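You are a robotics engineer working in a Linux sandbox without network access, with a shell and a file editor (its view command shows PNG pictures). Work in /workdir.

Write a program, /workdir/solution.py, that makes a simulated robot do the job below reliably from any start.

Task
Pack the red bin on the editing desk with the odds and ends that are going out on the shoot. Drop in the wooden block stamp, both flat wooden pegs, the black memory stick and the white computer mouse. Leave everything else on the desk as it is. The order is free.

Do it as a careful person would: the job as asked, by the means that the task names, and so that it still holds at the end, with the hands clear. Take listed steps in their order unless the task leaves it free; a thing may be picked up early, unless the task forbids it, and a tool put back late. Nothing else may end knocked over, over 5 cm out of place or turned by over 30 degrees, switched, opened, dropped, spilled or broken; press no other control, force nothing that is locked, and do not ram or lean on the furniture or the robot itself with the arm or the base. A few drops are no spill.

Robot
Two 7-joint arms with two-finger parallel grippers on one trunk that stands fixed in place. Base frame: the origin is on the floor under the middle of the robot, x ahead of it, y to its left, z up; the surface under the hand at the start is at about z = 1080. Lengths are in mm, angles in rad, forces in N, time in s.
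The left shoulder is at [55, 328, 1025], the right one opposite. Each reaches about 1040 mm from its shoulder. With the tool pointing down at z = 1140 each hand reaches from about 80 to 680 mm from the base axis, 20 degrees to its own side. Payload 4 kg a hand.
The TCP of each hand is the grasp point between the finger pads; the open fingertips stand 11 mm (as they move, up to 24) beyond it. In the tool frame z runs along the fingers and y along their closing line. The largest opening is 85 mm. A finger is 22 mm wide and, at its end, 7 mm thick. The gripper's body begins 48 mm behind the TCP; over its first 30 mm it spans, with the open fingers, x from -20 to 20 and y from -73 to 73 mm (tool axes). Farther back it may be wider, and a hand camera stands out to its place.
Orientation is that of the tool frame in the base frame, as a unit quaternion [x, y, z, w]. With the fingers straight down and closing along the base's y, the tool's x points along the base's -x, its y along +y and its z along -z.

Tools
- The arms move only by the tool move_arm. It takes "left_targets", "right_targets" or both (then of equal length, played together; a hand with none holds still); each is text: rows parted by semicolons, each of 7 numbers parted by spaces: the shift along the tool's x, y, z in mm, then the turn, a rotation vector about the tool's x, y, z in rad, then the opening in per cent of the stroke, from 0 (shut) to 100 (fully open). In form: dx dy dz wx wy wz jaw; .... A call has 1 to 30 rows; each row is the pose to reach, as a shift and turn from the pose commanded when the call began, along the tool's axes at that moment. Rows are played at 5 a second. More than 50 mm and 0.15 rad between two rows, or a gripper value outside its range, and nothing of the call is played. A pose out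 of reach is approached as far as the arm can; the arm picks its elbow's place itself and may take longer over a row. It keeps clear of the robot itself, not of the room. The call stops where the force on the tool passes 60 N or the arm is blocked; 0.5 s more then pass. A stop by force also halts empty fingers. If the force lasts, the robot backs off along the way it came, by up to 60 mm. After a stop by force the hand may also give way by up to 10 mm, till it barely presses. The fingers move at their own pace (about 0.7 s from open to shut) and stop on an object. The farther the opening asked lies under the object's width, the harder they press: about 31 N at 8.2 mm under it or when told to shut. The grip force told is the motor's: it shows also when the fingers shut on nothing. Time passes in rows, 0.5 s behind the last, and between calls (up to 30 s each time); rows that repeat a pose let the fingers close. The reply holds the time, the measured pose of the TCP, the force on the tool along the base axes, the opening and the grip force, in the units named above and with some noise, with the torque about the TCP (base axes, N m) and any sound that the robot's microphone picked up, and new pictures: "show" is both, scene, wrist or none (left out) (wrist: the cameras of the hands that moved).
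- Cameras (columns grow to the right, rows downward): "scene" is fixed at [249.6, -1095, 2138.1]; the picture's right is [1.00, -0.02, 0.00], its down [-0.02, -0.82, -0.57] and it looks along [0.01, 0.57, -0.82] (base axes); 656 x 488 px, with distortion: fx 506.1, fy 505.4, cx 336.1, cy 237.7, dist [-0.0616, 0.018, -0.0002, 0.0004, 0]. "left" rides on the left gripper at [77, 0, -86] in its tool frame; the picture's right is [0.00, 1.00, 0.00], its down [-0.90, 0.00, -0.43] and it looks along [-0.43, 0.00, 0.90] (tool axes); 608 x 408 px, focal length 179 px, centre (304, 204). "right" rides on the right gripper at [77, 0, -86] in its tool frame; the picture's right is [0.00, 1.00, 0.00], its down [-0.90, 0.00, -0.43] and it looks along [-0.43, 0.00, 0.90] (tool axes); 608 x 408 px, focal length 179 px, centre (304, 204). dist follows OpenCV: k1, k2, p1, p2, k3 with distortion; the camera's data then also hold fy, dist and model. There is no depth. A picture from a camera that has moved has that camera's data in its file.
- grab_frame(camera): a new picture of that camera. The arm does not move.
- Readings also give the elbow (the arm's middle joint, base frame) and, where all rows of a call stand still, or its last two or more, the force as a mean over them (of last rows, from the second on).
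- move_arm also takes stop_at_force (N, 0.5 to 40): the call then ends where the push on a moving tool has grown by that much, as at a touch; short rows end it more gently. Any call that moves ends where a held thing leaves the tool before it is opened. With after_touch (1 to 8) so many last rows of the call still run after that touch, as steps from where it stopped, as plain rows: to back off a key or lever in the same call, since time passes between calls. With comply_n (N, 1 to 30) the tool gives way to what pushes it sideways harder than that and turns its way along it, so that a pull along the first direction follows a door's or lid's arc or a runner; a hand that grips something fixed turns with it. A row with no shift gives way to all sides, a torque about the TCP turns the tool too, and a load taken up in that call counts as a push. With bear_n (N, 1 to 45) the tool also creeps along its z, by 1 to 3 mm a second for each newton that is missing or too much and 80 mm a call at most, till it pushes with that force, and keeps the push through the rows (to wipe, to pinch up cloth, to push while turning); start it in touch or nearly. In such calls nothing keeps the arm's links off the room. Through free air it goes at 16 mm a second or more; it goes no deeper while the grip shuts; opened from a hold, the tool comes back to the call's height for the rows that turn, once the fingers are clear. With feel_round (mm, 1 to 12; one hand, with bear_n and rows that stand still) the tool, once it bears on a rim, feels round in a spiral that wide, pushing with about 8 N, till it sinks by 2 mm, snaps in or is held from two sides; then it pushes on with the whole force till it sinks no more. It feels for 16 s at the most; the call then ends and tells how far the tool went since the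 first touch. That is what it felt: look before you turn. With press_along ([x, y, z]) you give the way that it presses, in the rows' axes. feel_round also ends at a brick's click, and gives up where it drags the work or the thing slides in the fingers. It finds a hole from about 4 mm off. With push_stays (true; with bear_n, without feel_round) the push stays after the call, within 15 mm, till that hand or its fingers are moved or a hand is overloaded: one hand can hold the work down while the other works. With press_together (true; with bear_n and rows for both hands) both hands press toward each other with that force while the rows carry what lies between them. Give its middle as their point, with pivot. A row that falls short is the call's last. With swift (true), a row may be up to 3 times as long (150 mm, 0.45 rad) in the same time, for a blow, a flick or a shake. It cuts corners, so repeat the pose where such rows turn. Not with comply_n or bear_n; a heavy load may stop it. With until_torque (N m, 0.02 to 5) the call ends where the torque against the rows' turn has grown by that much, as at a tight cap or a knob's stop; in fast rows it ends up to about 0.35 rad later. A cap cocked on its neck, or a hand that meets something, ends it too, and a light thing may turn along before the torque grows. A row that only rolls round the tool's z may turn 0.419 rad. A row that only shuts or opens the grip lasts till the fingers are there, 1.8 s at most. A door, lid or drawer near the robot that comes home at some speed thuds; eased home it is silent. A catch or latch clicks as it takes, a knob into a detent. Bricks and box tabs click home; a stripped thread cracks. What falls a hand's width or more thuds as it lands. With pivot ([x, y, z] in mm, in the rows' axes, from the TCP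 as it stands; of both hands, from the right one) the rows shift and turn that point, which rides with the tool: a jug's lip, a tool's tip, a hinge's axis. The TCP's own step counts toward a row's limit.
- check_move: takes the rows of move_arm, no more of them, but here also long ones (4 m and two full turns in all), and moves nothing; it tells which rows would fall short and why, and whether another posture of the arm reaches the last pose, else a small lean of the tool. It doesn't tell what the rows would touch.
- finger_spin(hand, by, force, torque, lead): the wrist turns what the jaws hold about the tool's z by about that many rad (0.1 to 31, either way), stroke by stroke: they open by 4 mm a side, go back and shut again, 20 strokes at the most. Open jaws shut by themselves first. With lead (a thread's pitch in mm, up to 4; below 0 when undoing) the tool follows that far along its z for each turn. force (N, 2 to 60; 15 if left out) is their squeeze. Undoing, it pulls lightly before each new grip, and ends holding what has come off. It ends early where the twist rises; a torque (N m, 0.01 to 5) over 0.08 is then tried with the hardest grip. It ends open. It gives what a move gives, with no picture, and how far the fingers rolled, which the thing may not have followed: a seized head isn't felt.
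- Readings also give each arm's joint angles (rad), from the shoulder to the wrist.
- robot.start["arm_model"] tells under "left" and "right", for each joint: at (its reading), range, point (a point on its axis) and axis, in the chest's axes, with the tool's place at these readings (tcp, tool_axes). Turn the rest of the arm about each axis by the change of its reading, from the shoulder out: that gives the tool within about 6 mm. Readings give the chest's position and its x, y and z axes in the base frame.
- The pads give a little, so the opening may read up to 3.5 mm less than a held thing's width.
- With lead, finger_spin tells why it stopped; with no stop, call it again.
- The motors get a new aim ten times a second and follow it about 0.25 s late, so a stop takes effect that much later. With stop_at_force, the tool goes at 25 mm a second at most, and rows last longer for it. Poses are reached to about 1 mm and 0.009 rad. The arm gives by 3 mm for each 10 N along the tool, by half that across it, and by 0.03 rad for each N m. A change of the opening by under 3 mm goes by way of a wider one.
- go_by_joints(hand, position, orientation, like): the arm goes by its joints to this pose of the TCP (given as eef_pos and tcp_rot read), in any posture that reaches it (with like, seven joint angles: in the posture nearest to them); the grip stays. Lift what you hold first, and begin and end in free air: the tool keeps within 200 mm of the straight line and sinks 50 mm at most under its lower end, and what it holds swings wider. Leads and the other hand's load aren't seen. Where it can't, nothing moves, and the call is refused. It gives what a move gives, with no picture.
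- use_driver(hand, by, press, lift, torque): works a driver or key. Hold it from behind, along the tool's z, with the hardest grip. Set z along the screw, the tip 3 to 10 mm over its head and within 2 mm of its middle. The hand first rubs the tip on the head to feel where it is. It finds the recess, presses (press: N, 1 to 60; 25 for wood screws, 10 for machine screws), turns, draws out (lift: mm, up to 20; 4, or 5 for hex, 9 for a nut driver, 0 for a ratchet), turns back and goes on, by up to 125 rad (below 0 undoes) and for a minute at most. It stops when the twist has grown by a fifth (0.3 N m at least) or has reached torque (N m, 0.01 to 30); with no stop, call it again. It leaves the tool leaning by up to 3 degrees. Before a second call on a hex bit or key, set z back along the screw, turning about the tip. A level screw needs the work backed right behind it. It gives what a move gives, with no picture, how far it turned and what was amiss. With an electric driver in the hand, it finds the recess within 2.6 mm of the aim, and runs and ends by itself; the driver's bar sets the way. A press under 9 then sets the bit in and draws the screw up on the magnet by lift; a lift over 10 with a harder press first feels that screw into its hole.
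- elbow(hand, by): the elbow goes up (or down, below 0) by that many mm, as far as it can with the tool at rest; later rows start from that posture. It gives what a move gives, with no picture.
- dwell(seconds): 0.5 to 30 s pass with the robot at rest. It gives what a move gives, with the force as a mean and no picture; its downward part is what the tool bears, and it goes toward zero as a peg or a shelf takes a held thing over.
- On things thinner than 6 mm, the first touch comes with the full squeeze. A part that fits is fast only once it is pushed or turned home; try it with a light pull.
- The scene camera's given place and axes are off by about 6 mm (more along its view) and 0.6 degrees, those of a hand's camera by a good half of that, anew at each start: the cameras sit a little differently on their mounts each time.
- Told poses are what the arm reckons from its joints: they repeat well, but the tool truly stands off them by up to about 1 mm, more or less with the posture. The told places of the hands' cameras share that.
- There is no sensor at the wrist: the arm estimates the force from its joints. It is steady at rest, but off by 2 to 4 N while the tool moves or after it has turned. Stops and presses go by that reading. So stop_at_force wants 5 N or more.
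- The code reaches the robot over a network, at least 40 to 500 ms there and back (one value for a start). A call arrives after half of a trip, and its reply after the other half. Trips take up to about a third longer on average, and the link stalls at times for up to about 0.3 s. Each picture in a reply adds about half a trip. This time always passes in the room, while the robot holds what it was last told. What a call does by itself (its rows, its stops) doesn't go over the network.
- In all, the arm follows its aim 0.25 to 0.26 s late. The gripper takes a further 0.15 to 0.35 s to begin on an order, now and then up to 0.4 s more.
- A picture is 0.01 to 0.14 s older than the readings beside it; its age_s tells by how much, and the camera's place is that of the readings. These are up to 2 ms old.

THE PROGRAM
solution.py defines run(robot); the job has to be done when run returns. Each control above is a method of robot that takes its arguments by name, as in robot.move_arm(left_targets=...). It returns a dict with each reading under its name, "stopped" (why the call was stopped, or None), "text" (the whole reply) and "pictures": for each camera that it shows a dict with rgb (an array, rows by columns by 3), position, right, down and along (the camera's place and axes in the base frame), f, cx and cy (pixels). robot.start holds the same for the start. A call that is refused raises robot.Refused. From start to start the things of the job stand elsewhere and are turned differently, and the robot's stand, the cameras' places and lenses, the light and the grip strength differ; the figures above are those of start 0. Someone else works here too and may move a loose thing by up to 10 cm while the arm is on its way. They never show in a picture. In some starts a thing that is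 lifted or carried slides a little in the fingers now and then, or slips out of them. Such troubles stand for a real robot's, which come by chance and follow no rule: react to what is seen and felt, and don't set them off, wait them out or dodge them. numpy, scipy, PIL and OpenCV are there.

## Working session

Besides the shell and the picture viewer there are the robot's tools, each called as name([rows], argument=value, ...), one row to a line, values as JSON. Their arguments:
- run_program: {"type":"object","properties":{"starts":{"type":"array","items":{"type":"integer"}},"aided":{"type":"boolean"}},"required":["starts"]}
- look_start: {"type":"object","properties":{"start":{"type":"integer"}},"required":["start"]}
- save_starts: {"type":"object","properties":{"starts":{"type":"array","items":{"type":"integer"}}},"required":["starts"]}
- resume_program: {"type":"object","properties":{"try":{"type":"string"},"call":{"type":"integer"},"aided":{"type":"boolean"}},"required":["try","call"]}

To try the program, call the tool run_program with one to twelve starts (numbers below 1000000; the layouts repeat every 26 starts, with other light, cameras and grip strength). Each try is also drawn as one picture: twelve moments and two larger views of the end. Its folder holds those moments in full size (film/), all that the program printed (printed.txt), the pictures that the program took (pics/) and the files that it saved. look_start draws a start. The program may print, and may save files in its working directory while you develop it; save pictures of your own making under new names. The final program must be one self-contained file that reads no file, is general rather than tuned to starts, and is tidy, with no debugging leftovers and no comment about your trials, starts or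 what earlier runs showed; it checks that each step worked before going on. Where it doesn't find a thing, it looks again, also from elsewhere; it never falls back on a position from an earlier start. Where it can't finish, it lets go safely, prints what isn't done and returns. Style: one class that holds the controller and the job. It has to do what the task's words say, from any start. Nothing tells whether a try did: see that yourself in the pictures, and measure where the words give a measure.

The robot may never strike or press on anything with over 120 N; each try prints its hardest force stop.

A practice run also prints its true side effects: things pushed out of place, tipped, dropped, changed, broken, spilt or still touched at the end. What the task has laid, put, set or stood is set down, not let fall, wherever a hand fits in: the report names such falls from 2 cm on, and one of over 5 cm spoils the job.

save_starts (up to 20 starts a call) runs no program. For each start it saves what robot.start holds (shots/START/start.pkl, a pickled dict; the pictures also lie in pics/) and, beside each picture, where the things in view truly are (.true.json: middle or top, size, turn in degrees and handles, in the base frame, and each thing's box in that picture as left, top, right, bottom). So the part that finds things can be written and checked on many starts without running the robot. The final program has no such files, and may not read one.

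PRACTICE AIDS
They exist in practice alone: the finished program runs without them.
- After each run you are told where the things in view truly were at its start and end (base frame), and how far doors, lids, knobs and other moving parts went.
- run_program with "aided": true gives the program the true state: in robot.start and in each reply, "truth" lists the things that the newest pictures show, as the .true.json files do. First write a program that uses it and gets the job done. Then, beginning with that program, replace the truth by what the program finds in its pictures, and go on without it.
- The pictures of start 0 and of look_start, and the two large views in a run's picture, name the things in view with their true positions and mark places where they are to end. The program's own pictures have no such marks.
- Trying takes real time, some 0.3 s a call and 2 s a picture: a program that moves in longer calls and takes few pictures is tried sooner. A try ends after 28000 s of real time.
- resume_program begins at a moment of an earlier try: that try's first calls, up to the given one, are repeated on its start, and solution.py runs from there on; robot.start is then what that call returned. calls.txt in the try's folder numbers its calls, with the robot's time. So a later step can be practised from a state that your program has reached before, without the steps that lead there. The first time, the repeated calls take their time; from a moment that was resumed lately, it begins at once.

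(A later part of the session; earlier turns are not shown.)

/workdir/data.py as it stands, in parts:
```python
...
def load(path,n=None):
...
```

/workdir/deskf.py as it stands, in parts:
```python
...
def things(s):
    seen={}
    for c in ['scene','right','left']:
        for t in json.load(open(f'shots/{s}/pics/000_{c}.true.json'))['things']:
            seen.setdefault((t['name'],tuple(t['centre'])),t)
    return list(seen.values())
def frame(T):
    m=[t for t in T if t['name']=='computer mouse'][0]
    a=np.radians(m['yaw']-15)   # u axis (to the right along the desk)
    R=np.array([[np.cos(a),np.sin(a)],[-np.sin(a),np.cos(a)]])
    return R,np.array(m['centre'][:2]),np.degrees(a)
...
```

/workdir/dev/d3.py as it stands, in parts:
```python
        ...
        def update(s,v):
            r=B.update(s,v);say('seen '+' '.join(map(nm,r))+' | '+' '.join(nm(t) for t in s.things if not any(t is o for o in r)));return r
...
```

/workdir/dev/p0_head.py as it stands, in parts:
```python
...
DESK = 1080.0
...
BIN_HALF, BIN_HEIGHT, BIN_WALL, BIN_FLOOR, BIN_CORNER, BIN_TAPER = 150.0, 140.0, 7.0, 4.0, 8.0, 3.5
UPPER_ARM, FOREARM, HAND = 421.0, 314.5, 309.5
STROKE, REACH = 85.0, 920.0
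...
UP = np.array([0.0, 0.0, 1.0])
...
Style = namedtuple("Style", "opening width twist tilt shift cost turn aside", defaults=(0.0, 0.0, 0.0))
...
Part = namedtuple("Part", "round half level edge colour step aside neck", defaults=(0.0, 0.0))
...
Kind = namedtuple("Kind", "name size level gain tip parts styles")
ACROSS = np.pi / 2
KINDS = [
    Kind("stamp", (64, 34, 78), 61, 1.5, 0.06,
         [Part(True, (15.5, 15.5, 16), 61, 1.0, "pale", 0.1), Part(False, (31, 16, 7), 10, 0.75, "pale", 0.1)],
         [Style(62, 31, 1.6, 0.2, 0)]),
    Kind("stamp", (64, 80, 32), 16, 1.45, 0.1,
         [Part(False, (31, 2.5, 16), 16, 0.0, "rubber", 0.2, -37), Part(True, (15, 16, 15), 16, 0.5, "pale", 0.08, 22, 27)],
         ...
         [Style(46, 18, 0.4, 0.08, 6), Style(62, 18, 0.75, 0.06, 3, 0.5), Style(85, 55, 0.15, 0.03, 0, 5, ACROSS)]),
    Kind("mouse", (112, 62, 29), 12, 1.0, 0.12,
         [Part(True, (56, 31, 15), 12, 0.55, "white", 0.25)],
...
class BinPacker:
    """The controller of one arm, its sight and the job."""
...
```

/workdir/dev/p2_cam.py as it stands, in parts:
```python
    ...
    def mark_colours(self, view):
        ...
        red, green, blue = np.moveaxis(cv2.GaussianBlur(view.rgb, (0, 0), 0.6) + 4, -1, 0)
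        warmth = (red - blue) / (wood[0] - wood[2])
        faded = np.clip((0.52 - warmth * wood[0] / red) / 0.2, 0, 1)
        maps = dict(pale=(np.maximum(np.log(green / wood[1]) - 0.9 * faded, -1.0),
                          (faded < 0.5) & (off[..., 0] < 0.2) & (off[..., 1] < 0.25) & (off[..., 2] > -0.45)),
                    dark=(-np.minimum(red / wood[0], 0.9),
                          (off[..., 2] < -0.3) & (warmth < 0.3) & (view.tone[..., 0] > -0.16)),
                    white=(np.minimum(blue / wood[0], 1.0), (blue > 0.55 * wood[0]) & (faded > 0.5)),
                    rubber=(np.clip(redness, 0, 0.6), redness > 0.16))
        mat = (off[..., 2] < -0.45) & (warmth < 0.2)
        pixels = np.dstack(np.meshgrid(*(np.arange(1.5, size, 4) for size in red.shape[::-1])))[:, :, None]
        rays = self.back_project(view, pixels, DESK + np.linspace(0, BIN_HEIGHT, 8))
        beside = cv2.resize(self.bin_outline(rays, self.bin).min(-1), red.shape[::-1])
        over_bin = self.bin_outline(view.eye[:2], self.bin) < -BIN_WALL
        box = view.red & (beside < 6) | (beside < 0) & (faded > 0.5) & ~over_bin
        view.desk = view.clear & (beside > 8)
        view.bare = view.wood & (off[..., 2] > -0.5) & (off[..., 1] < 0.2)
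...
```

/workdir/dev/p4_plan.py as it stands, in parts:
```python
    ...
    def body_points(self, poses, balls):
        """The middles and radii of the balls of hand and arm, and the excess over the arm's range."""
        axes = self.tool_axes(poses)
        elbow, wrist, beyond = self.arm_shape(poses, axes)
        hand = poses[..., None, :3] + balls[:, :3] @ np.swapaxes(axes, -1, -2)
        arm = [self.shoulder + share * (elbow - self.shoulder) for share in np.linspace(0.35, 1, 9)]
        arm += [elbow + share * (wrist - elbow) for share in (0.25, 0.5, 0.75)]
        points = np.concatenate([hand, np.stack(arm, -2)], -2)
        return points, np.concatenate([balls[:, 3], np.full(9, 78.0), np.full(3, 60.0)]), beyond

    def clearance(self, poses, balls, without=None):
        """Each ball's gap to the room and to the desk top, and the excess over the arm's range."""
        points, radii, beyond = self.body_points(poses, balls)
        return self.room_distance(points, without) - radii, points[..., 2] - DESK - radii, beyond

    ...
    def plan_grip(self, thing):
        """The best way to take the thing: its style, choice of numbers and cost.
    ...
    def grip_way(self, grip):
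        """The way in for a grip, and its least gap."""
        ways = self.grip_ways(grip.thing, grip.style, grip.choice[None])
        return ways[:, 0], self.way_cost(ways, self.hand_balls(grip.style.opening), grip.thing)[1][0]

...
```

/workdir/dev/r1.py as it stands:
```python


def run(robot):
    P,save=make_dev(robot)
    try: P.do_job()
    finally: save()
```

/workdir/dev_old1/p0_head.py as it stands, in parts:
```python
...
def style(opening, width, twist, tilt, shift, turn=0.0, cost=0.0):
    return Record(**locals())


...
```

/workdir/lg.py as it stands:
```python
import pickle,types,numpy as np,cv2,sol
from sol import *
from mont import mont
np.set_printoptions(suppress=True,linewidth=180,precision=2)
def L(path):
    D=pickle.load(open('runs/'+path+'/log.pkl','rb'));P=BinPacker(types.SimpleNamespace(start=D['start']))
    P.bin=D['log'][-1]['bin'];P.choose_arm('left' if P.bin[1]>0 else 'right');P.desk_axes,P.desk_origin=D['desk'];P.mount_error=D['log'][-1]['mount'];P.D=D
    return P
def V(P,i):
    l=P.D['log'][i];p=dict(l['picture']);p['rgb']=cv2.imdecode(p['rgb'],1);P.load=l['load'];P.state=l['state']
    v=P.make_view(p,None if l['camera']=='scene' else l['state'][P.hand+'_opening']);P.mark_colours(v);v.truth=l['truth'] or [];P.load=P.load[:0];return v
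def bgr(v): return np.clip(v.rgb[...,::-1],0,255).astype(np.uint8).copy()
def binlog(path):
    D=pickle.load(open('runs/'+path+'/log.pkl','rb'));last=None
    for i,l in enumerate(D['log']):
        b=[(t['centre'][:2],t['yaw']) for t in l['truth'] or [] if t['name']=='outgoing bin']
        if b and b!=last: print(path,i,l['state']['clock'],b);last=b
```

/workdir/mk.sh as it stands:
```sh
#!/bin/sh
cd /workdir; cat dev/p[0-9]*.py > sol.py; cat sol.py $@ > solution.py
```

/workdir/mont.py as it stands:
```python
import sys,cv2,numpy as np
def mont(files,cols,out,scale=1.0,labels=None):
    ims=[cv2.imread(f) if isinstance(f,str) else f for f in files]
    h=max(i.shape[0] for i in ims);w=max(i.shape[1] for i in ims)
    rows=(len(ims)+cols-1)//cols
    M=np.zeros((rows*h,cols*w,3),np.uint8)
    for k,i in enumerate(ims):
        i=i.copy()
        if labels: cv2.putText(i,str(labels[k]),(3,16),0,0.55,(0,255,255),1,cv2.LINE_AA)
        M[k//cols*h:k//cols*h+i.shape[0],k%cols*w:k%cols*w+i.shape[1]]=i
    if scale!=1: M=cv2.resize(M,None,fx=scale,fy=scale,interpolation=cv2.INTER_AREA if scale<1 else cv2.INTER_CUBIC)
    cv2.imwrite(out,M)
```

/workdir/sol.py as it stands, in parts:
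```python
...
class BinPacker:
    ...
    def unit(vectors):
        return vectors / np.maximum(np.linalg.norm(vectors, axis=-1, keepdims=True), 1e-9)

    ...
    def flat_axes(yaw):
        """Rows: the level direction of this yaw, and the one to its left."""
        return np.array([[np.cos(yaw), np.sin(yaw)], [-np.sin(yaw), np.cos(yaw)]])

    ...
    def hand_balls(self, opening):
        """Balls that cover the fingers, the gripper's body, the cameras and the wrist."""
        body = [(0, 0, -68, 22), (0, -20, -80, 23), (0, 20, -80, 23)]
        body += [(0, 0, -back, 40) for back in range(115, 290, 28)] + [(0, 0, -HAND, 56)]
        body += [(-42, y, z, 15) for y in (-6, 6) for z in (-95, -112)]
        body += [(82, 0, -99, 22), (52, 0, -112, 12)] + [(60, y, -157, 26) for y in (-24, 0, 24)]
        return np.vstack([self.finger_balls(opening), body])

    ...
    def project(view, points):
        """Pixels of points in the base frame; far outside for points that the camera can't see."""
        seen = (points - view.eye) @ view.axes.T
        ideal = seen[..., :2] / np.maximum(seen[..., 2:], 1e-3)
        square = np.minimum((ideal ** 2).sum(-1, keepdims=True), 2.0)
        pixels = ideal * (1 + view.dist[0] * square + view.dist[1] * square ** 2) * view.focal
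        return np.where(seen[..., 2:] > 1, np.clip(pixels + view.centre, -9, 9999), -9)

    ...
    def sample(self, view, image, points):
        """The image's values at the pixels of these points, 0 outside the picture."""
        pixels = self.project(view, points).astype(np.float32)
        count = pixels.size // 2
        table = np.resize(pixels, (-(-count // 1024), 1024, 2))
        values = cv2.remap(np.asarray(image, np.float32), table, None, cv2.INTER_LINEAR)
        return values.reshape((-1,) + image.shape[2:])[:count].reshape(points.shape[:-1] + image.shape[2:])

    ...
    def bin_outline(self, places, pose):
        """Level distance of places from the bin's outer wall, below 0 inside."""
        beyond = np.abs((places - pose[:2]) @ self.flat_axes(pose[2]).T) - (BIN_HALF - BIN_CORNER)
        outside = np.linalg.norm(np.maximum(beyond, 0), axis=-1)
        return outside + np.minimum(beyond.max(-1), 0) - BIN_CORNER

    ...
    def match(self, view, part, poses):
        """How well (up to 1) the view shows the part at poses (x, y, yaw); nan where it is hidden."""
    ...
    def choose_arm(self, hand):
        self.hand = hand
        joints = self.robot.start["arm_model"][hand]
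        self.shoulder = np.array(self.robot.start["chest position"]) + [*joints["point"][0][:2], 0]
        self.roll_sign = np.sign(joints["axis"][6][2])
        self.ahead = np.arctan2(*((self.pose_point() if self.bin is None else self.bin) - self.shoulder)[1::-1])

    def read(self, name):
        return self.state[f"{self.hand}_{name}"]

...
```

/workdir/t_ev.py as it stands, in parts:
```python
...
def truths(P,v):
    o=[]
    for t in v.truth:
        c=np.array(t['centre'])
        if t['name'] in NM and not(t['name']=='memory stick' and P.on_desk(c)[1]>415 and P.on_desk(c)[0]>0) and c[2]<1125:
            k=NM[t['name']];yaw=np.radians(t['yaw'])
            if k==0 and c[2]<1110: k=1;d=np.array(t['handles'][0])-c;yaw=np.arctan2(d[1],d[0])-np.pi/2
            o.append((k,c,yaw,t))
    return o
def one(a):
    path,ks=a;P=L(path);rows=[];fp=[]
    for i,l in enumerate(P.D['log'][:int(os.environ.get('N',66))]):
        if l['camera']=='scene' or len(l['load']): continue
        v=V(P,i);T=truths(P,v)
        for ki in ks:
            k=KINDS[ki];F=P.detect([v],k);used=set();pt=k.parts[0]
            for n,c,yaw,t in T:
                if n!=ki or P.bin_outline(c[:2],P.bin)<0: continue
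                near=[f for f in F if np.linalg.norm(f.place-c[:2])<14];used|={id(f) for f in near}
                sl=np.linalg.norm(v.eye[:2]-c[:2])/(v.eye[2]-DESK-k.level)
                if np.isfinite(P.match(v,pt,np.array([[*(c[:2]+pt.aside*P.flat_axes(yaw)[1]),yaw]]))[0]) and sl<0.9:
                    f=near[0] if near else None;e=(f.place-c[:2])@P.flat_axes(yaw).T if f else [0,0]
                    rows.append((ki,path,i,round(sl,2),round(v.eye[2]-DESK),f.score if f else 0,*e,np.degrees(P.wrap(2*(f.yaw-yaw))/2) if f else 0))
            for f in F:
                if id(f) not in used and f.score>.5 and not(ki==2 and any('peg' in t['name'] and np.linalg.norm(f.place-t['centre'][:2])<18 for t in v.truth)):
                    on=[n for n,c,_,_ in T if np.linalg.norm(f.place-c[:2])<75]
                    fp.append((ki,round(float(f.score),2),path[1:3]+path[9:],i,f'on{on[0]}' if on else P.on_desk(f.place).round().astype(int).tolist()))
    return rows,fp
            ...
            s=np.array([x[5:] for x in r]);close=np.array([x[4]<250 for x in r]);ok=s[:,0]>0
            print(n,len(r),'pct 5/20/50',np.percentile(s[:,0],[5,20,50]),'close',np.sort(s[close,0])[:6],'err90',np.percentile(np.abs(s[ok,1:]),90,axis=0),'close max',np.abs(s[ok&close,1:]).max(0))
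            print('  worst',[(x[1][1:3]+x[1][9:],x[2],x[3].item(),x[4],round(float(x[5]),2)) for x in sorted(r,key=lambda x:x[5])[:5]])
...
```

```bash
cd /workdir && export OMP_NUM_THREADS=1 && cat > t_grip.py <<'EOF'
# grip plans for all 26 layouts, true things, clutter from a logged run
from lg import *
from deskf import things,frame
import time,sys,multiprocessing as mp
NM={'archive stamp':0,'wooden peg':2,'memory stick':3,'computer mouse':4}
P0=L('011_start13');W=[V(P0,i) for i in range(10)];W=[v for v in W if v.on_hand];P0.update(W);R0,o0,_=frame([t for v in W for t in v.truth])
def setup(s):
    st=pickle.load(open(f'shots/{s}/start.pkl','rb'));P=BinPacker(types.SimpleNamespace(start=st));T=things(s);R,o,a=frame(T)
    b=[t for t in T if t['name']=='outgoing bin'][0];P.bin=np.array([*b['centre'][:2],np.radians(b['yaw'])]);P.choose_arm('left' if P.bin[1]>0 else 'right')
    P.desk_axes=P0.desk_axes@R0.T@R;P.desk_origin=(P0.desk_origin-o0)@R0.T@R+o;P.clutter=P0.clutter
    P.things=[Record(kind=KINDS[NM[t['name']]],place=np.array(t['centre'][:2]),yaw=np.radians(t['yaw']),score=1) for t in T if t['name'] in NM and not(t['name']=='memory stick' and (R@(t['centre'][:2]-o))[0]>-300)]
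    return P
def one(s):
    P=setup(s);line=f'{s:2d}'
    for t in P.things:
        g=P.plan_grip(t);c=g.choice;w,gap=P.grip_way(g)
        if g.cost>3:
            balls=P.hand_balls(g.style.opening);room=P.clearance(w,balls,t)[0]
            line+=f" | {t.kind.name} o{g.style.opening} c{g.cost:.1f} hand{room[:,:len(balls)].min():.0f} arm{room[:,len(balls):].min():.0f} tw{c[1]:.1f} p{c[2]:.1f}"
    return line
if __name__=='__main__':
    print('\n'.join(l for l in mp.Pool(2).map(one,list(map(int,sys.argv[1:])) or range(26),1) if len(l)>3))
EOF
./mk.sh dev/d3.py dev/r1.py; time python t_grip.py
python - <<'EOF'
import re
p='dev/p4_plan.py';s=open(p).read()
old=s[s.index("        arm = [self.shoulder + share * (elbow"):s.index("    def clearance(")]
new='''        drift = ELBOW_DRIFT * self.unit(np.cross(UP, wrist - self.shoulder))
        upper = [self.shoulder + share * (end - self.shoulder)
                 for share in np.linspace(0.35, 1, 8) for end in (elbow - drift, elbow, elbow + drift)]
        lower = [elbow + share * (wrist - elbow) for share in (0.25, 0.5, 0.75)]
        points = np.concatenate([hand, np.stack(upper + lower, -2)], -2)
        return points, np.concatenate([balls[:, 3], [78.0] * len(upper), [60.0] * len(lower)]), beyond

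'''
open(p,'w').write(s.replace(old,new))
p='dev/p0_head.py';s=open(p).read()
open(p,'w').write(s.replace("UPPER_ARM, FOREARM, HAND = 421.0, 314.5, 309.5","UPPER_ARM, FOREARM, HAND, ELBOW_DRIFT = 421.0, 314.5, 309.5, 40.0"))
EOF
./mk.sh dev/d3.py dev/r1.py; time python t_grip.py
```

```text
 3 | peg o40 c3.4 hand12 arm151 tw-0.4 p0.2
11 | peg o56 c11.9 hand8 arm56 tw0.8 p-0.8
14 | peg o56 c3.8 hand16 arm75 tw0.5 p0.3
16 | stick o46 c4.3 hand13 arm112 tw-0.4 p0.8
21 | stick o85 c7.2 hand18 arm32 tw0.1 p0.8
24 | peg o56 c11.4 hand7 arm43 tw0.8 p0.7
 3 | peg o40 c3.4 hand12 arm135 tw-0.4 p0.2
11 | peg o56 c11.9 hand8 arm30 tw0.8 p-0.8
14 | peg o56 c3.8 hand16 arm53 tw0.5 p0.3
16 | stick o46 c4.3 hand13 arm112 tw-0.4 p0.8
21 | stick o85 c9.7 hand13 arm11 tw0.1 p0.9
24 | peg o56 c11.4 hand7 arm21 tw0.8 p0.7
real	0m21.540s
user	0m35.105s
sys	0m0.590s

real	0m21.629s
user	0m37.099s
sys	0m0.220s
```

```bash
cd /workdir && export OMP_NUM_THREADS=1 && cat > t_crop3.py <<'EOF'
# crops of the nearest views of given places:  run x,y ...
from lg import *
import sys
P=L(sys.argv[1]);ims=[];lab=[]
for a in sys.argv[2:]:
    xy=np.array(eval(a),float);out=[]
    for i,l in enumerate(P.D['log']):
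        T=[t for t in l['truth'] or [] if np.linalg.norm(np.array(t['centre'][:2])-xy)<8 and t['centre'][2]<1125]
        if not T or l['camera']=='scene': continue
        v=V(P,i);c=np.array(T[0]['centre']);d=np.linalg.norm(c-v.eye);px=P.project(v,c)
        if not P.sample(v,v.clear,c[None])[0]>.9: continue
        scale=200;r=60*v.focal[0]/((c-v.eye)@v.axes[2])
        M=np.array([[scale/2/r,0,scale/2-px[0]*scale/2/r],[0,scale/2/r,scale/2-px[1]*scale/2/r]])
        out.append((d,i,cv2.warpAffine(bgr(v),M,(scale,scale),flags=cv2.INTER_CUBIC),T[0]))
    out.sort(key=lambda o:o[0]);print(a,len(out),out[0][3])
    for d,i,im,t in (out*6)[:6]: ims.append(im);lab.append(f"{i} d{d:.0f}")
mont(ims,6,'v/a.png',labels=lab)
EOF
python t_crop3.py 013_start5 504,-335 386,-882 551,-306; python - <<'EOF'
import pickle,glob
for f in sorted(glob.glob('/workdir/runs/01[23]*/log.pkl')):
    D=pickle.load(open(f,'rb'));S={}
    for l in D['log']:
        for t in l['truth'] or []:
            if t['name'] in('wooden peg','memory stick','computer mouse') and t['centre'][2]<1125: S.setdefault(t['name'],set()).add((round(t['centre'][2]),tuple(t.get('size',[]))))
    print(f[14:25],S)
EOF
```

```text
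504,-335 33 {'name': 'memory stick', 'centre': [504.0, -335.0, 1089.0], 'size': [55.0, 18.0, 9.0], 'yaw': 105.0, 'tilt': 90, 'foot_top_z': [1080.0, 1098.0]}
386,-882 28 {'name': 'wooden peg', 'centre': [386.0, -887.0, 1085.0], 'size': [74.0, 10.0, 6.0], 'yaw': 26.0, 'tilt': 90, 'foot_top_z': [1080.0, 1090.0]}
551,-306 11 {'name': 'wooden peg', 'centre': [554.0, -303.0, 1085.0], 'size': [74.0, 10.0, 6.0], 'yaw': 153.0, 'tilt': 90, 'foot_top_z': [1080.0, 1090.0]}
012_start1/ {'wooden peg': {(1083, (74.0, 10.0, 6.0)), (1089, (74.0, 10.0, 6.0)), (1087, (74.0, 10.0, 6.0))}, 'memory stick': {(1088, (55.0, 18.0, 9.0)), (1084, (55.0, 18.0, 9.0))}, 'computer mouse': {(1096, (111.0, 60.0, 26.0)), (1097, (111.0, 60.0, 26.0))}}
012_start2/ {'wooden peg': {(1083, (74.0, 10.0, 6.0)), (1087, (74.0, 10.0, 6.0))}, 'memory stick': {(1093, (55.0, 18.0, 9.0)), (1089, (55.0, 18.0, 9.0)), (1084, (55.0, 18.0, 9.0))}, 'computer mouse': {(1096, (111.0, 60.0, 26.0))}}
012_start3/ {'wooden peg': {(1093, (74.0, 10.0, 6.0)), (1083, (74.0, 10.0, 6.0)), (1089, (74.0, 10.0, 6.0)), (1087, (74.0, 10.0, 6.0))}, 'memory stick': {(1088, (55.0, 18.0, 9.0)), (1084, (55.0, 18.0, 9.0))}, 'computer mouse': {(1096, (111.0, 60.0, 26.0))}}
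012_start4/ {'wooden peg': {(1093, (74.0, 10.0, 6.0)), (1083, (74.0, 10.0, 6.0)), (1089, (74.0, 10.0, 6.0)), (1087, (74.0, 10.0, 6.0))}, 'memory stick': {(1089, (55.0, 18.0, 9.0)), (1084, (55.0, 18.0, 9.0))}, 'computer mouse': {(1096, (111.0, 60.0, 26.0)), (1092, (111.0, 60.0, 26.0))}}
013_start3/ {'wooden peg': {(1083, (74.0, 10.0, 6.0)), (1089, (74.0, 10.0, 6.0)), (1086, (74.0, 10.0, 6.0))}, 'memory stick': {(1088, (55.0, 18.0, 9.0)), (1084, (55.0, 18.0, 9.0))}, 'computer mouse': {(1095, (111.0, 60.0, 26.0)), (1096, (111.0, 60.0, 26.0)), (1097, (111.0, 60.0, 26.0))}}
013_start5/ {'wooden peg': {(1085, (74.0, 10.0, 6.0)), (1083, (74.0, 10.0, 6.0)), (1089, (74.0, 10.0, 6.0))}, 'memory stick': {(1089, (55.0, 18.0, 9.0)), (1084, (55.0, 18.0, 9.0))}, 'computer mouse': {(1093, (111.0, 60.0, 26.0)), (1096, (111.0, 60.0, 26.0)), (1097, (111.0, 60.0, 26.0))}}
013_start6/ {'wooden peg': {(1083, (74.0, 10.0, 6.0)), (1086, (74.0, 10.0, 6.0)), (1087, (74.0, 10.0, 6.0))}, 'memory stick': {(1088, (55.0, 18.0, 9.0)), (1084, (55.0, 18.0, 9.0))}, 'computer mouse': {(1096, (111.0, 60.0, 26.0)), (1097, (111.0, 60.0, 26.0))}}
013_start7/ {'wooden peg': {(1083, (74.0, 10.0, 6.0)), (1086, (74.0, 10.0, 6.0)), (1087, (74.0, 10.0, 6.0))}, 'memory stick': {(1088, (55.0, 18.0, 9.0)), (1084, (55.0, 18.0, 9.0))}, 'computer mouse': {(1093, (111.0, 60.0, 26.0)), (1096, (111.0, 60.0, 26.0)), (1097, (111.0, 60.0, 26.0))}}
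```

View /workdir/v/a.png

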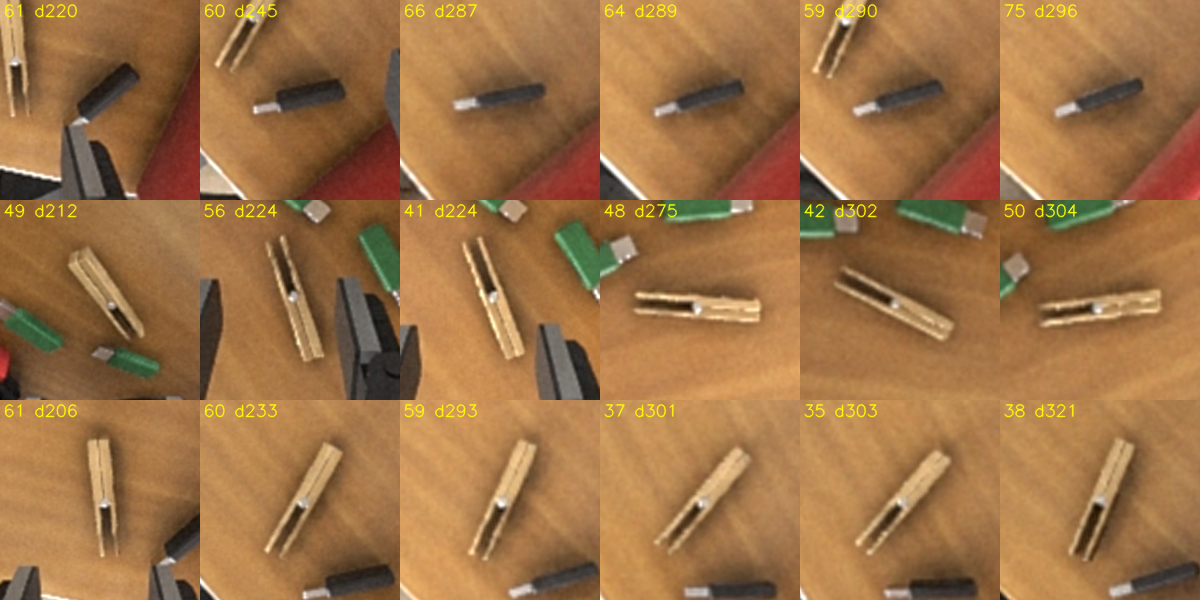

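```bash
cd /workdir && export OMP_NUM_THREADS=1 && python - <<'EOF'
p='dev/p0_head.py';s=open(p).read()
old=s[s.index('    Kind("mouse"'):]
s=s.replace(old,old.replace(''']),
]''',''']),
    Kind("peg", (74, 14, 10), 5, 1.15, 0.25,
         [Part(False, (36.5, 6.0, 4), 6, 0.75, "pale", 0.15)],
         [Style(44, 13, 0.4, 0.1, 6), Style(60, 13, 0.8, 0.08, 4, 0.5), Style(85, 74, 0.05, 0.04, 0, 8, ACROSS)]),
    Kind("stick", (68, 9, 18), 9, 1.05, 0.25,
         [Part(False, (19.5, 4.3, 8.5), 9, 0.55, "dark", 0.3)],
         [Style(40, 9, 0.4, 0.14, 6), Style(56, 9, 0.75, 0.1, 3, 0.5), Style(85, 55, 0.15, 0.03, 0, 5, ACROSS)]),
]'''))
open(p,'w').write(s)
p='t_ev.py';s=open(p).read()
s=s.replace("            o.append((k,c,yaw,t))","            if k in(2,3) and 60<t.get('tilt',0)<120: k+=3\n            o.append((k,c,yaw,t))")
s=s.replace("not(ki==2 and","not(ki in(2,5) and").replace("os.environ.get('N',66)","os.environ.get('N',99)")
s=s.replace("np.abs(s[ok&close,1:]).max(0))","np.abs(s[ok&close,1:]).max(0,initial=0))")
open(p,'w').write(s)
EOF
./mk.sh dev/d3.py dev/r1.py; time python t_ev.py 2,3,5,6 013_start5 013_start7 011_start13 012_start4
```

```text
2 44 pct 5/20/50 [0.   0.87 0.93] close [0.87 0.92 0.93 0.95 0.96 0.96] err90 [3.02 2.93 2.38] close max [4.49 2.91 2.36]
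  worst [('1113', 0, 0.88, 374, 0.0), ('1113', 3, 0.34, 345, 0.0), ('1113', 7, 0.74, 344, 0.0), ('124', 3, 0.58, 335, 0.0), ('135', 0, 0.66, 365, 0.61)]
  false 44 [(0.79, '137', 38, 'on1'), (0.76, '124', 75, 'on1'), (0.74, '124', 42, 'on1'), (0.68, '124', 67, 'on1'), (0.67, '137', 36, 'on1')]
  false 22 [(0.55, '124', 60, [-160, 13]), (0.54, '124', 95, [230, 409]), (0.54, '137', 6, [-321, 13]), (0.53, '124', 5, [-141, 7]), (0.53, '124', 10, [-86, 12])]
3 28 pct 5/20/50 [0.21 0.82 0.91] close [0.8  0.85 0.88 0.92 0.94] err90 [8.2  2.87 3.15] close max [7.13 1.9  3.41]
  worst [('124', 6, 0.63, 334, 0.0), ('124', 14, 0.74, 305, 0.0), ('135', 7, 0.49, 342, 0.6), ('124', 8, 0.51, 335, 0.77), ('1113', 9, 0.52, 345, 0.79)]
  false 23 [(0.79, '124', 33, 'on6'), (0.71, '124', 18, 'on2'), (0.7, '124', 22, 'on2'), (0.67, '135', 71, 'on6'), (0.65, '124', 38, 'on6')]
  false 3 [(0.53, '135', 51, [306, 274]), (0.52, '135', 48, [142, 468]), (0.51, '135', 52, [319, 284])]
5 25 pct 5/20/50 [0.   0.6  0.72] close [0.   0.   0.62 0.75] err90 [3.54 7.98 6.24] close max [2.47 0.55 4.57]
  worst [('135', 38, 0.38, 305, 0.0), ('135', 41, 0.09, 228, 0.0), ('135', 56, 0.07, 228, 0.0), ('135', 42, 0.11, 305, 0.46), ('135', 48, 0.09, 278, 0.55)]
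  false 62 [(0.86, '137', 38, 'on1'), (0.79, '124', 62, 'on1'), (0.78, '124', 67, 'on1'), (0.76, '124', 58, 'on1'), (0.7, '124', 46, 'on1')]
  false 49 [(0.66, '124', 82, [309, 434]), (0.63, '1113', 7, [-451, 216]), (0.61, '124', 58, [24, 8]), (0.61, '135', 94, [276, 435]), (0.59, '137', 7, [-450, 220])]
6 62 pct 5/20/50 [0. 0. 0.] close [0.   0.   0.43 0.6  0.61 0.72] err90 [8.53 4.24 4.08] close max [12.95  8.54 16.12]
  worst [('124', 41, 0.22, 303, 0.0), ('124', 42, 0.65, 303, 0.0), ('124', 43, 0.49, 305, 0.0), ('124', 44, 0.06, 305, 0.0), ('124', 45, 0.55, 304, 0.0)]
  false 37 [(0.92, '1113', 8, 'on3'), (0.88, '137', 7, 'on3'), (0.83, '1113', 6, 'on3'), (0.83, '137', 5, 'on3'), (0.82, '124', 8, 'on3')]
  false 3 [(0.52, '135', 52, [319, 289]), (0.5, '135', 33, [-637, 263]), (0.5, '135', 82, [749, 305])]
real	0m59.892s
user	1m49.949s
sys	0m3.411s
```

```bash
cd /workdir && export OMP_NUM_THREADS=1 && cat > t_side.py <<'EOF'
from t_ev import *
P=L('013_start5');S=[]
for i,l in enumerate(P.D['log']):
    if l['camera']=='scene' or len(l['load']): continue
    if not any(t['name']=='wooden peg' and t.get('tilt',0)>60 for t in l['truth'] or []): continue
    v=V(P,i)
    for n,c,yaw,t in truths(P,v):
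        if n==5 and P.bin_outline(c[:2],P.bin)>0 and np.linalg.norm(v.eye[:2]-c[:2])<0.9*(v.eye[2]-DESK): S.append((v,c,yaw))
g=np.mgrid[-4:5:1,-4:5:1,-3:4:1.5].reshape(3,-1).T*[1,1,.0175]
for b in(4.6,5.5,6.2,7):
  for cc,lv in((4,7),(4,6),(2,8)):
    for e in(.55,):
        pt=Part(False,(36.5,b,cc),lv,e,'pale',.15);r=[]
        for v,c,yaw in S:
            m=P.match(v,pt,np.array([*c[:2],yaw])+g)
            if np.isfinite(m).any(): r.append(np.nanmax(m))
        print(b,cc,lv,e,len(r),np.percentile(r,[0,10,30,50,90]))
EOF
python t_side.py; python - <<'EOF'
import pickle
D=pickle.load(open('/workdir/runs/012_start4/log.pkl','rb'))
S={}
for i,l in enumerate(D['log']):
    for t in l['truth'] or []:
        if t['name']=='memory stick' and t['centre'][2]<1125: S.setdefault((tuple(t['centre']),t.get('tilt')),[]).append(i)
for k,v in S.items(): print(k,v[0],v[-1])
print(D['log'][-1]['bin'])
EOF
```

```text
4.6 4 7 0.55 25 [0.47 0.53 0.58 0.64 0.72]
4.6 4 6 0.55 25 [0.45 0.52 0.58 0.63 0.73]
4.6 2 8 0.55 25 [0.49 0.51 0.6  0.63 0.69]
5.5 4 7 0.55 25 [0.49 0.5  0.56 0.65 0.7 ]
5.5 4 6 0.55 25 [0.46 0.49 0.56 0.64 0.7 ]
5.5 2 8 0.55 25 [0.46 0.49 0.58 0.6  0.69]
6.2 4 7 0.55 25 [0.45 0.48 0.55 0.64 0.69]
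6.2 4 6 0.55 25 [0.42 0.47 0.54 0.63 0.68]
6.2 2 8 0.55 25 [0.42 0.48 0.53 0.61 0.68]
7 4 7 0.55 25 [0.37 0.44 0.5  0.58 0.68]
7 4 6 0.55 25 [0.35 0.42 0.5  0.58 0.67]
7 2 8 0.55 25 [0.38 0.45 0.49 0.58 0.68]
((146.0, 593.0, 1084.0), 0) 0 16
((804.0, 452.0, 1084.0), 0) 3 101
((870.0, 411.0, 1084.0), 0) 3 101
((269.0, 561.0, 1089.0), 90) 17 39
((273.0, 583.0, 1089.0), 90) 40 102
[499.61989537 493.63163357   0.80720344]
```

```bash
cd /workdir && export OMP_NUM_THREADS=1 && cat > t_side.py <<'EOF'
from t_ev import *
P=L('013_start5');S=[];F=[]
for i,l in enumerate(P.D['log']):
    if l['camera']=='scene' or len(l['load']): continue
    if i>12 and not any(t['name']=='wooden peg' and t.get('tilt',0)>60 for t in l['truth'] or []): continue
    v=V(P,i)
    for n,c,yaw,t in truths(P,v):
        if n in(2,5) and P.bin_outline(c[:2],P.bin)>0 and np.linalg.norm(v.eye[:2]-c[:2])<0.9*(v.eye[2]-DESK): (S if n==5 else F).append((v,c,yaw))
g=np.mgrid[-4:5:1,-4:5:1,-3:4:1.5].reshape(3,-1).T*[1,1,.0175]
def sc(pt,off,S):
    r=[]
    for v,c,yaw in S:
        p=np.array([*c[:2],yaw])+g;m=P.match(v,KINDS[2].parts[0],p)
        if not np.isfinite(m).any(): continue
        p=p[np.nanargmax(m)];y=p[2]+np.radians(np.add.outer([0,180],np.arange(-6,7,2)).ravel())
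        r.append(np.nanmax(np.nan_to_num(P.match(v,pt,np.column_stack([p[:2]+off*P.flat_axes(y)[0].T,y])))))
    return np.percentile(r,[0,10,30,50,90])
for col,st in(('dark',.3),('dark',.15)):
  for a,b,off in((13,3,20),(15,3,21),(13,2.2,20),(13,3.6,20)):
    for e in(0,.4):
        pt=Part(False,(a,b,0),9,e,col,st);print(col,st,a,b,off,e,sc(pt,off,S),sc(pt,off,F))
EOF
python t_side.py; python t_crop3.py 012_start4 269,561 273,583
```

```text
dark 0.3 13 3 20 0 [ 0.  0.  0.  0. -0.] [ 0.  0. -0. -0. -0.]
dark 0.3 13 3 20 0.4 [ 0.  0.  0.  0. -0.] [ 0.  0. -0. -0. -0.]
dark 0.3 15 3 21 0 [ 0.  0.  0.  0. -0.] [ 0.  0. -0. -0. -0.]
dark 0.3 15 3 21 0.4 [ 0.  0.  0.  0. -0.] [ 0.  0.  0. -0. -0.]
dark 0.3 13 2.2 20 0 [ 0.  0.  0.  0. -0.] [ 0.  0. -0. -0. -0.]
dark 0.3 13 2.2 20 0.4 [ 0.  0.  0.  0. -0.] [ 0.  0. -0. -0. -0.]
dark 0.3 13 3.6 20 0 [ 0.  0.  0.  0. -0.] [ 0.  0. -0. -0. -0.]
dark 0.3 13 3.6 20 0.4 [ 0.  0.  0.  0. -0.] [ 0.  0. -0. -0. -0.]
dark 0.15 13 3 20 0 [ 0.  0.  0.  0. -0.] [ 0.  0. -0. -0. -0.]
dark 0.15 13 3 20 0.4 [ 0.  0.  0.  0. -0.] [ 0.  0. -0. -0. -0.]
dark 0.15 15 3 21 0 [ 0.  0.  0.  0. -0.] [ 0.  0. -0. -0. -0.]
dark 0.15 15 3 21 0.4 [ 0.  0.  0.  0. -0.] [ 0.  0. -0. -0. -0.]
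dark 0.15 13 2.2 20 0 [ 0.  0.  0.  0. -0.] [ 0.  0. -0. -0. -0.]
dark 0.15 13 2.2 20 0.4 [ 0.  0.  0.  0. -0.] [ 0.  0. -0. -0. -0.]
dark 0.15 13 3.6 20 0 [ 0.  0.  0.  0. -0.] [ 0.  0. -0. -0. -0.]
dark 0.15 13 3.6 20 0.4 [ 0.  0.  0.  0. -0.] [ 0.  0. -0. -0. -0.]
269,561 11 {'name': 'memory stick', 'centre': [269.0, 561.0, 1089.0], 'size': [55.0, 18.0, 9.0], 'yaw': 167.0, 'tilt': 90, 'foot_top_z': [1080.0, 1098.0]}
273,583 40 {'name': 'memory stick', 'centre': [273.0, 583.0, 1089.0], 'size': [55.0, 18.0, 9.0], 'yaw': 167.0, 'tilt': 90, 'foot_top_z': [1080.0, 1098.0]}
```

View /workdir/v/a.png

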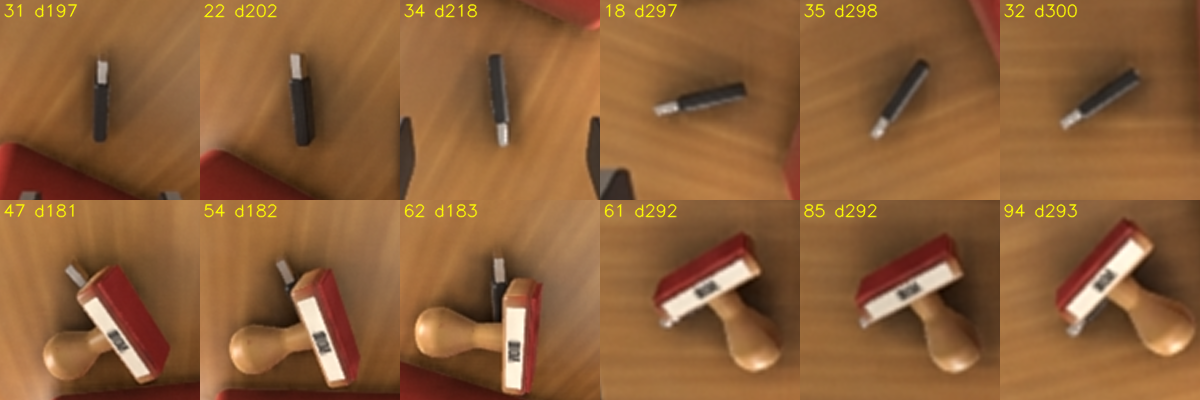

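```bash
cd /workdir && export OMP_NUM_THREADS=1 && python - <<'EOF'
p='dev/p2_cam.py';s=open(p).read()
s=s.replace('''                    rubber=(np.clip(redness, 0, 0.6), redness > 0.16))''','''                    rubber=(np.clip(redness, 0, 0.6), redness > 0.16),
                    shade=(-np.log(green / wood[1]), off[..., 2] < -0.1))''')
open(p,'w').write(s)
EOF
./mk.sh dev/d3.py dev/r1.py; sed -i "s/(('dark',.3),('dark',.15))/(('shade',.3),('shade',.15))/; s/((13,3,20),(15,3,21),(13,2.2,20),(13,3.6,20))/((13,3,20),(15,2.2,21),(13,2.2,20),(11,2.2,18),(13,1.6,20))/; s/for e in(0,.4)/for e in(0,)/" t_side.py; python t_side.py
```

```text
shade 0.3 13 3 20 0 [0.   0.   0.   0.21 0.75] [ 0.  0. -0. -0. -0.]
shade 0.3 15 2.2 21 0 [0.   0.   0.   0.12 0.78] [ 0.  0. -0. -0. -0.]
shade 0.3 13 2.2 20 0 [0.   0.   0.   0.16 0.77] [ 0.  0. -0. -0. -0.]
shade 0.3 11 2.2 18 0 [0.   0.   0.   0.17 0.62] [ 0.  0. -0. -0. -0.]
shade 0.3 13 1.6 20 0 [0.   0.   0.   0.   0.74] [ 0.  0. -0. -0. -0.]
shade 0.15 13 3 20 0 [0.   0.   0.   0.26 0.93] [ 0.  0. -0. -0. -0.]
shade 0.15 15 2.2 21 0 [0.   0.   0.   0.12 0.94] [ 0.  0. -0. -0. -0.]
shade 0.15 13 2.2 20 0 [0.   0.   0.   0.17 0.94] [ 0.  0. -0. -0. -0.]
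shade 0.15 11 2.2 18 0 [0.   0.   0.   0.18 0.75] [ 0.  0. -0. -0. -0.]
shade 0.15 13 1.6 20 0 [0.   0.   0.   0.05 0.89] [ 0.  0. -0. -0. -0.]
```

```bash
cd /workdir && export OMP_NUM_THREADS=1 && python - <<'EOF'
import pickle
for r in('012_start4','013_start5','013_start7'):
    D=pickle.load(open(f'/workdir/runs/{r}/log.pkl','rb'));S={}
    for i,l in enumerate(D['log']):
        for t in l['truth'] or []:
            if t['name']=='computer mouse' and t['centre'][2]<1125: S.setdefault((tuple(t['centre']),t.get('tilt')),[]).append(i)
    print(r,[(k,v[0],v[-1]) for k,v in S.items()],D['log'][-1]['bin'])
EOF
python - <<'EOF'
p='dev/p2_cam.py';s=open(p).read()
s=s.replace('''redness > 0.16),
                    shade=(-np.log(green / wood[1]), off[..., 2] < -0.1))''','''redness > 0.16))''')
open(p,'w').write(s)
p='dev/p0_head.py';s=open(p).read()
a=s.index('    Kind("peg", (74, 14, 10)');b=s.index('    Kind("stick", (68, 9, 18)');c=s.index('\n]\n')
edge=s[b:c].replace('9, 1.05, 0.25','9, 0.9, 0.25')+'\n'
s=s[:a]+s[c+1:]
s=s.replace('    Kind("mouse"',edge+'    Kind("mouse"')
open(p,'w').write(s)
EOF
sed -n 48,72p dev/p0_head.py
```

```text
012_start4 [(((708.0, 147.0, 1096.0), 0), 0, 25), (((647.0, 113.0, 1092.0), 168), 26, 28), (((592.0, 496.0, 1096.0), 160), 30, 102)] [499.61989537 493.63163357   0.80720344]
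013_start5 [(((147.0, -778.0, 1096.0), 0), 0, 11), (((202.0, -660.0, 1093.0), 0), 12, 22), (((417.0, -447.0, 1097.0), 0), 24, 97)] [ 418.00149334 -529.36838691    0.78695877]
013_start7 [(((111.0, -743.0, 1096.0), 0), 0, 14), (((188.0, -607.0, 1093.0), 0), 15, 26), (((453.0, -632.0, 1097.0), 0), 28, 36), (((452.0, -633.0, 1096.0), 0), 37, 41)] [ 447.25904857 -547.47495234    0.7827503 ]
ACROSS = np.pi / 2
KINDS = [
    Kind("stamp", (64, 34, 78), 61, 1.5, 0.06,
         [Part(True, (15.5, 15.5, 16), 61, 1.0, "pale", 0.1), Part(False, (31, 16, 7), 10, 0.75, "pale", 0.1)],
         [Style(62, 31, 1.6, 0.2, 0)]),
    Kind("stamp", (64, 80, 32), 16, 1.45, 0.1,
         [Part(False, (31, 2.5, 16), 16, 0.0, "rubber", 0.2, -37), Part(True, (15, 16, 15), 16, 0.5, "pale", 0.08, 22, 27)],
         [Style(58, 31, 0.5, 0.12, 0, 0, ACROSS, 21), Style(85, 62, 0.2, 0.06, 0, 2, ACROSS, -29)]),
    Kind("peg", (74, 10, 13), 7, 1.0, 0.25,
         [Part(False, (37, 4.6, 4), 7, 0.55, "pale", 0.15)],
         [Style(40, 10, 0.4, 0.14, 18), Style(56, 10, 0.8, 0.1, 8, 0.5), Style(85, 74, 0.05, 0.04, 0, 8, ACROSS)]),
    Kind("stick", (68, 18, 9), 4, 1.05, 0.25,
         [Part(False, (19.5, 8.5, 4), 4, 0.55, "dark", 0.3)],
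         [Style(46, 18, 0.4, 0.08, 6), Style(62, 18, 0.75, 0.06, 3, 0.5), Style(85, 55, 0.15, 0.03, 0, 5, ACROSS)]),
    Kind("stick", (68, 9, 18), 9, 0.9, 0.25,
         [Part(False, (19.5, 4.3, 8.5), 9, 0.55, "dark", 0.3)],
         [Style(40, 9, 0.4, 0.14, 6), Style(56, 9, 0.75, 0.1, 3, 0.5), Style(85, 55, 0.15, 0.03, 0, 5, ACROSS)]),
    Kind("mouse", (112, 62, 29), 12, 1.0, 0.12,
         [Part(True, (56, 31, 15), 12, 0.55, "white", 0.25)],
         [Style(85, 60, 0.25, 0.08, 4)]),
]


class BinPacker:
    """The controller of one arm, its sight and the job."""
```

```bash
cd /workdir && export OMP_NUM_THREADS=1 && ./mk.sh dev/d3.py dev/r1.py && python t_crop3.py 012_start4 647,113 && grep -n "mouse" runs/012_start4/trace.txt | cut -c1-200 | head -20
```

```text
647,113 3 {'name': 'computer mouse', 'centre': [647.0, 113.0, 1092.0], 'size': [111.0, 60.0, 26.0], 'yaw': 0.0, 'tilt': 168, 'foot_top_z': [1069.0, 1116.0]}
22:44 seen mouse4@[708. 145.]/149 0.95 peg2@[268. 712.]/11 0.95 stick3@[139. 595.]/2 0.86 peg2@[647.  26.]/140 0.82 stamp0@[ 63. 652.]/75 0.58 | 
30:64 seen peg2@[268. 713.]/10 0.95 | mouse4@[708. 145.]/149 0.95 stick3@[139. 595.]/2 0.86 peg2@[647.  26.]/140 0.82 stamp0@[ 63. 652.]/75 0.58
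41:90 seen peg2@[317. 623.]/170 0.97 stick3@[141. 595.]/179 0.86 | mouse4@[708. 145.]/149 0.95 peg2@[647.  26.]/140 0.82 stamp0@[ 63. 652.]/75 0.58
44:93 seen  | peg2@[317. 623.]/170 0.97 mouse4@[708. 145.]/149 0.95 stick3@[141. 595.]/179 0.86 peg2@[647.  26.]/140 0.82 stamp0@[ 63. 652.]/75 0.58
47:98 seen peg2@[318. 622.]/168 0.95 stick3@[139. 596.]/1 0.92 stamp0@[ 62. 651.]/45 0.71 mouse4@[ 10. 878.]/150 0.55 peg2@[ 25. 647.]/134 0.54 | mouse4@[708. 145.]/149 0.95 peg2@[647.  26.]/140 0.82
51:104 seen stick3@[140. 595.]/2 0.92 | mouse4@[708. 145.]/149 0.95 peg2@[318. 622.]/168 0.95 peg2@[647.  26.]/140 0.82 stamp0@[ 62. 651.]/45 0.71 mouse4@[ 10. 878.]/150 0.55 peg2@[ 25. 647.]/134 0.54
62:131 seen peg2@[317. 622.]/170 0.97 stick3@[276. 559.]/169 0.71 stamp0@[ 66. 652.]/45 0.66 stick3@[ 60. 599.]/106 0.63 peg2@[ 28. 649.]/171 0.56 | mouse4@[708. 145.]/149 0.95 peg2@[647.  26.]/140 0.
66:142 seen peg2@[646.  28.]/137 0.96 mouse4@[710. 144.]/147 0.70 | peg2@[317. 622.]/170 0.97 mouse4@[708. 145.]/149 0.95 stick3@[276. 559.]/169 0.71 stamp0@[ 66. 652.]/45 0.66 stick3@[ 60. 599.]/106 
83:193 seen peg2@[318. 622.]/171 0.95 stick3@[279. 558.]/174 0.70 | mouse4@[708. 145.]/149 0.95 stamp0@[ 66. 652.]/45 0.66 stick3@[ 60. 599.]/106 0.63 peg2@[ 28. 649.]/171 0.56 mouse4@[ 10. 878.]/150 
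97:232 grip mouse4@[708. 145.]/149 0.95 o85 [ 0.59 -0.03  0.36  0.    0.28  0.77] gap 31 cost 0.4
100:240 seen mouse4@[708. 146.]/149 0.97 | stick3@[279. 558.]/174 0.70 stamp0@[ 66. 652.]/45 0.66 stick3@[ 60. 599.]/106 0.63 mouse4@[ 10. 878.]/150 0.55
101:240 aim mouse4@[708. 145.]/149 0.95 True gap 31
103:251 close mouse4@[708. 146.]/149 0.97 True 58.9
104:260 DROP mouse at [ 597.  196. 1220.] outline 129
111:271 seen mouse4@[648. 111.]/179 0.96 | stick3@[279. 558.]/174 0.70 stamp0@[ 66. 652.]/45 0.66 stick3@[ 60. 599.]/106 0.63 mouse4@[ 10. 878.]/150 0.55
112:271 grip mouse4@[648. 111.]/179 0.96 o85 [ 0.41  0.01  0.27  0.   -0.56  0.48] gap 31 cost 0.2
115:278 seen mouse4@[647. 113.]/1 0.96 | stick3@[279. 558.]/174 0.70 stamp0@[ 66. 652.]/45 0.66 stick3@[ 60. 599.]/106 0.63 mouse4@[ 10. 878.]/150 0.55
116:278 aim mouse4@[648. 111.]/179 0.96 True gap 31
118:289 close mouse4@[647. 113.]/1 0.96 True 58.2
122:298 setting mouse4@[590. 493.]/5 0.00 gap [22.19]
```

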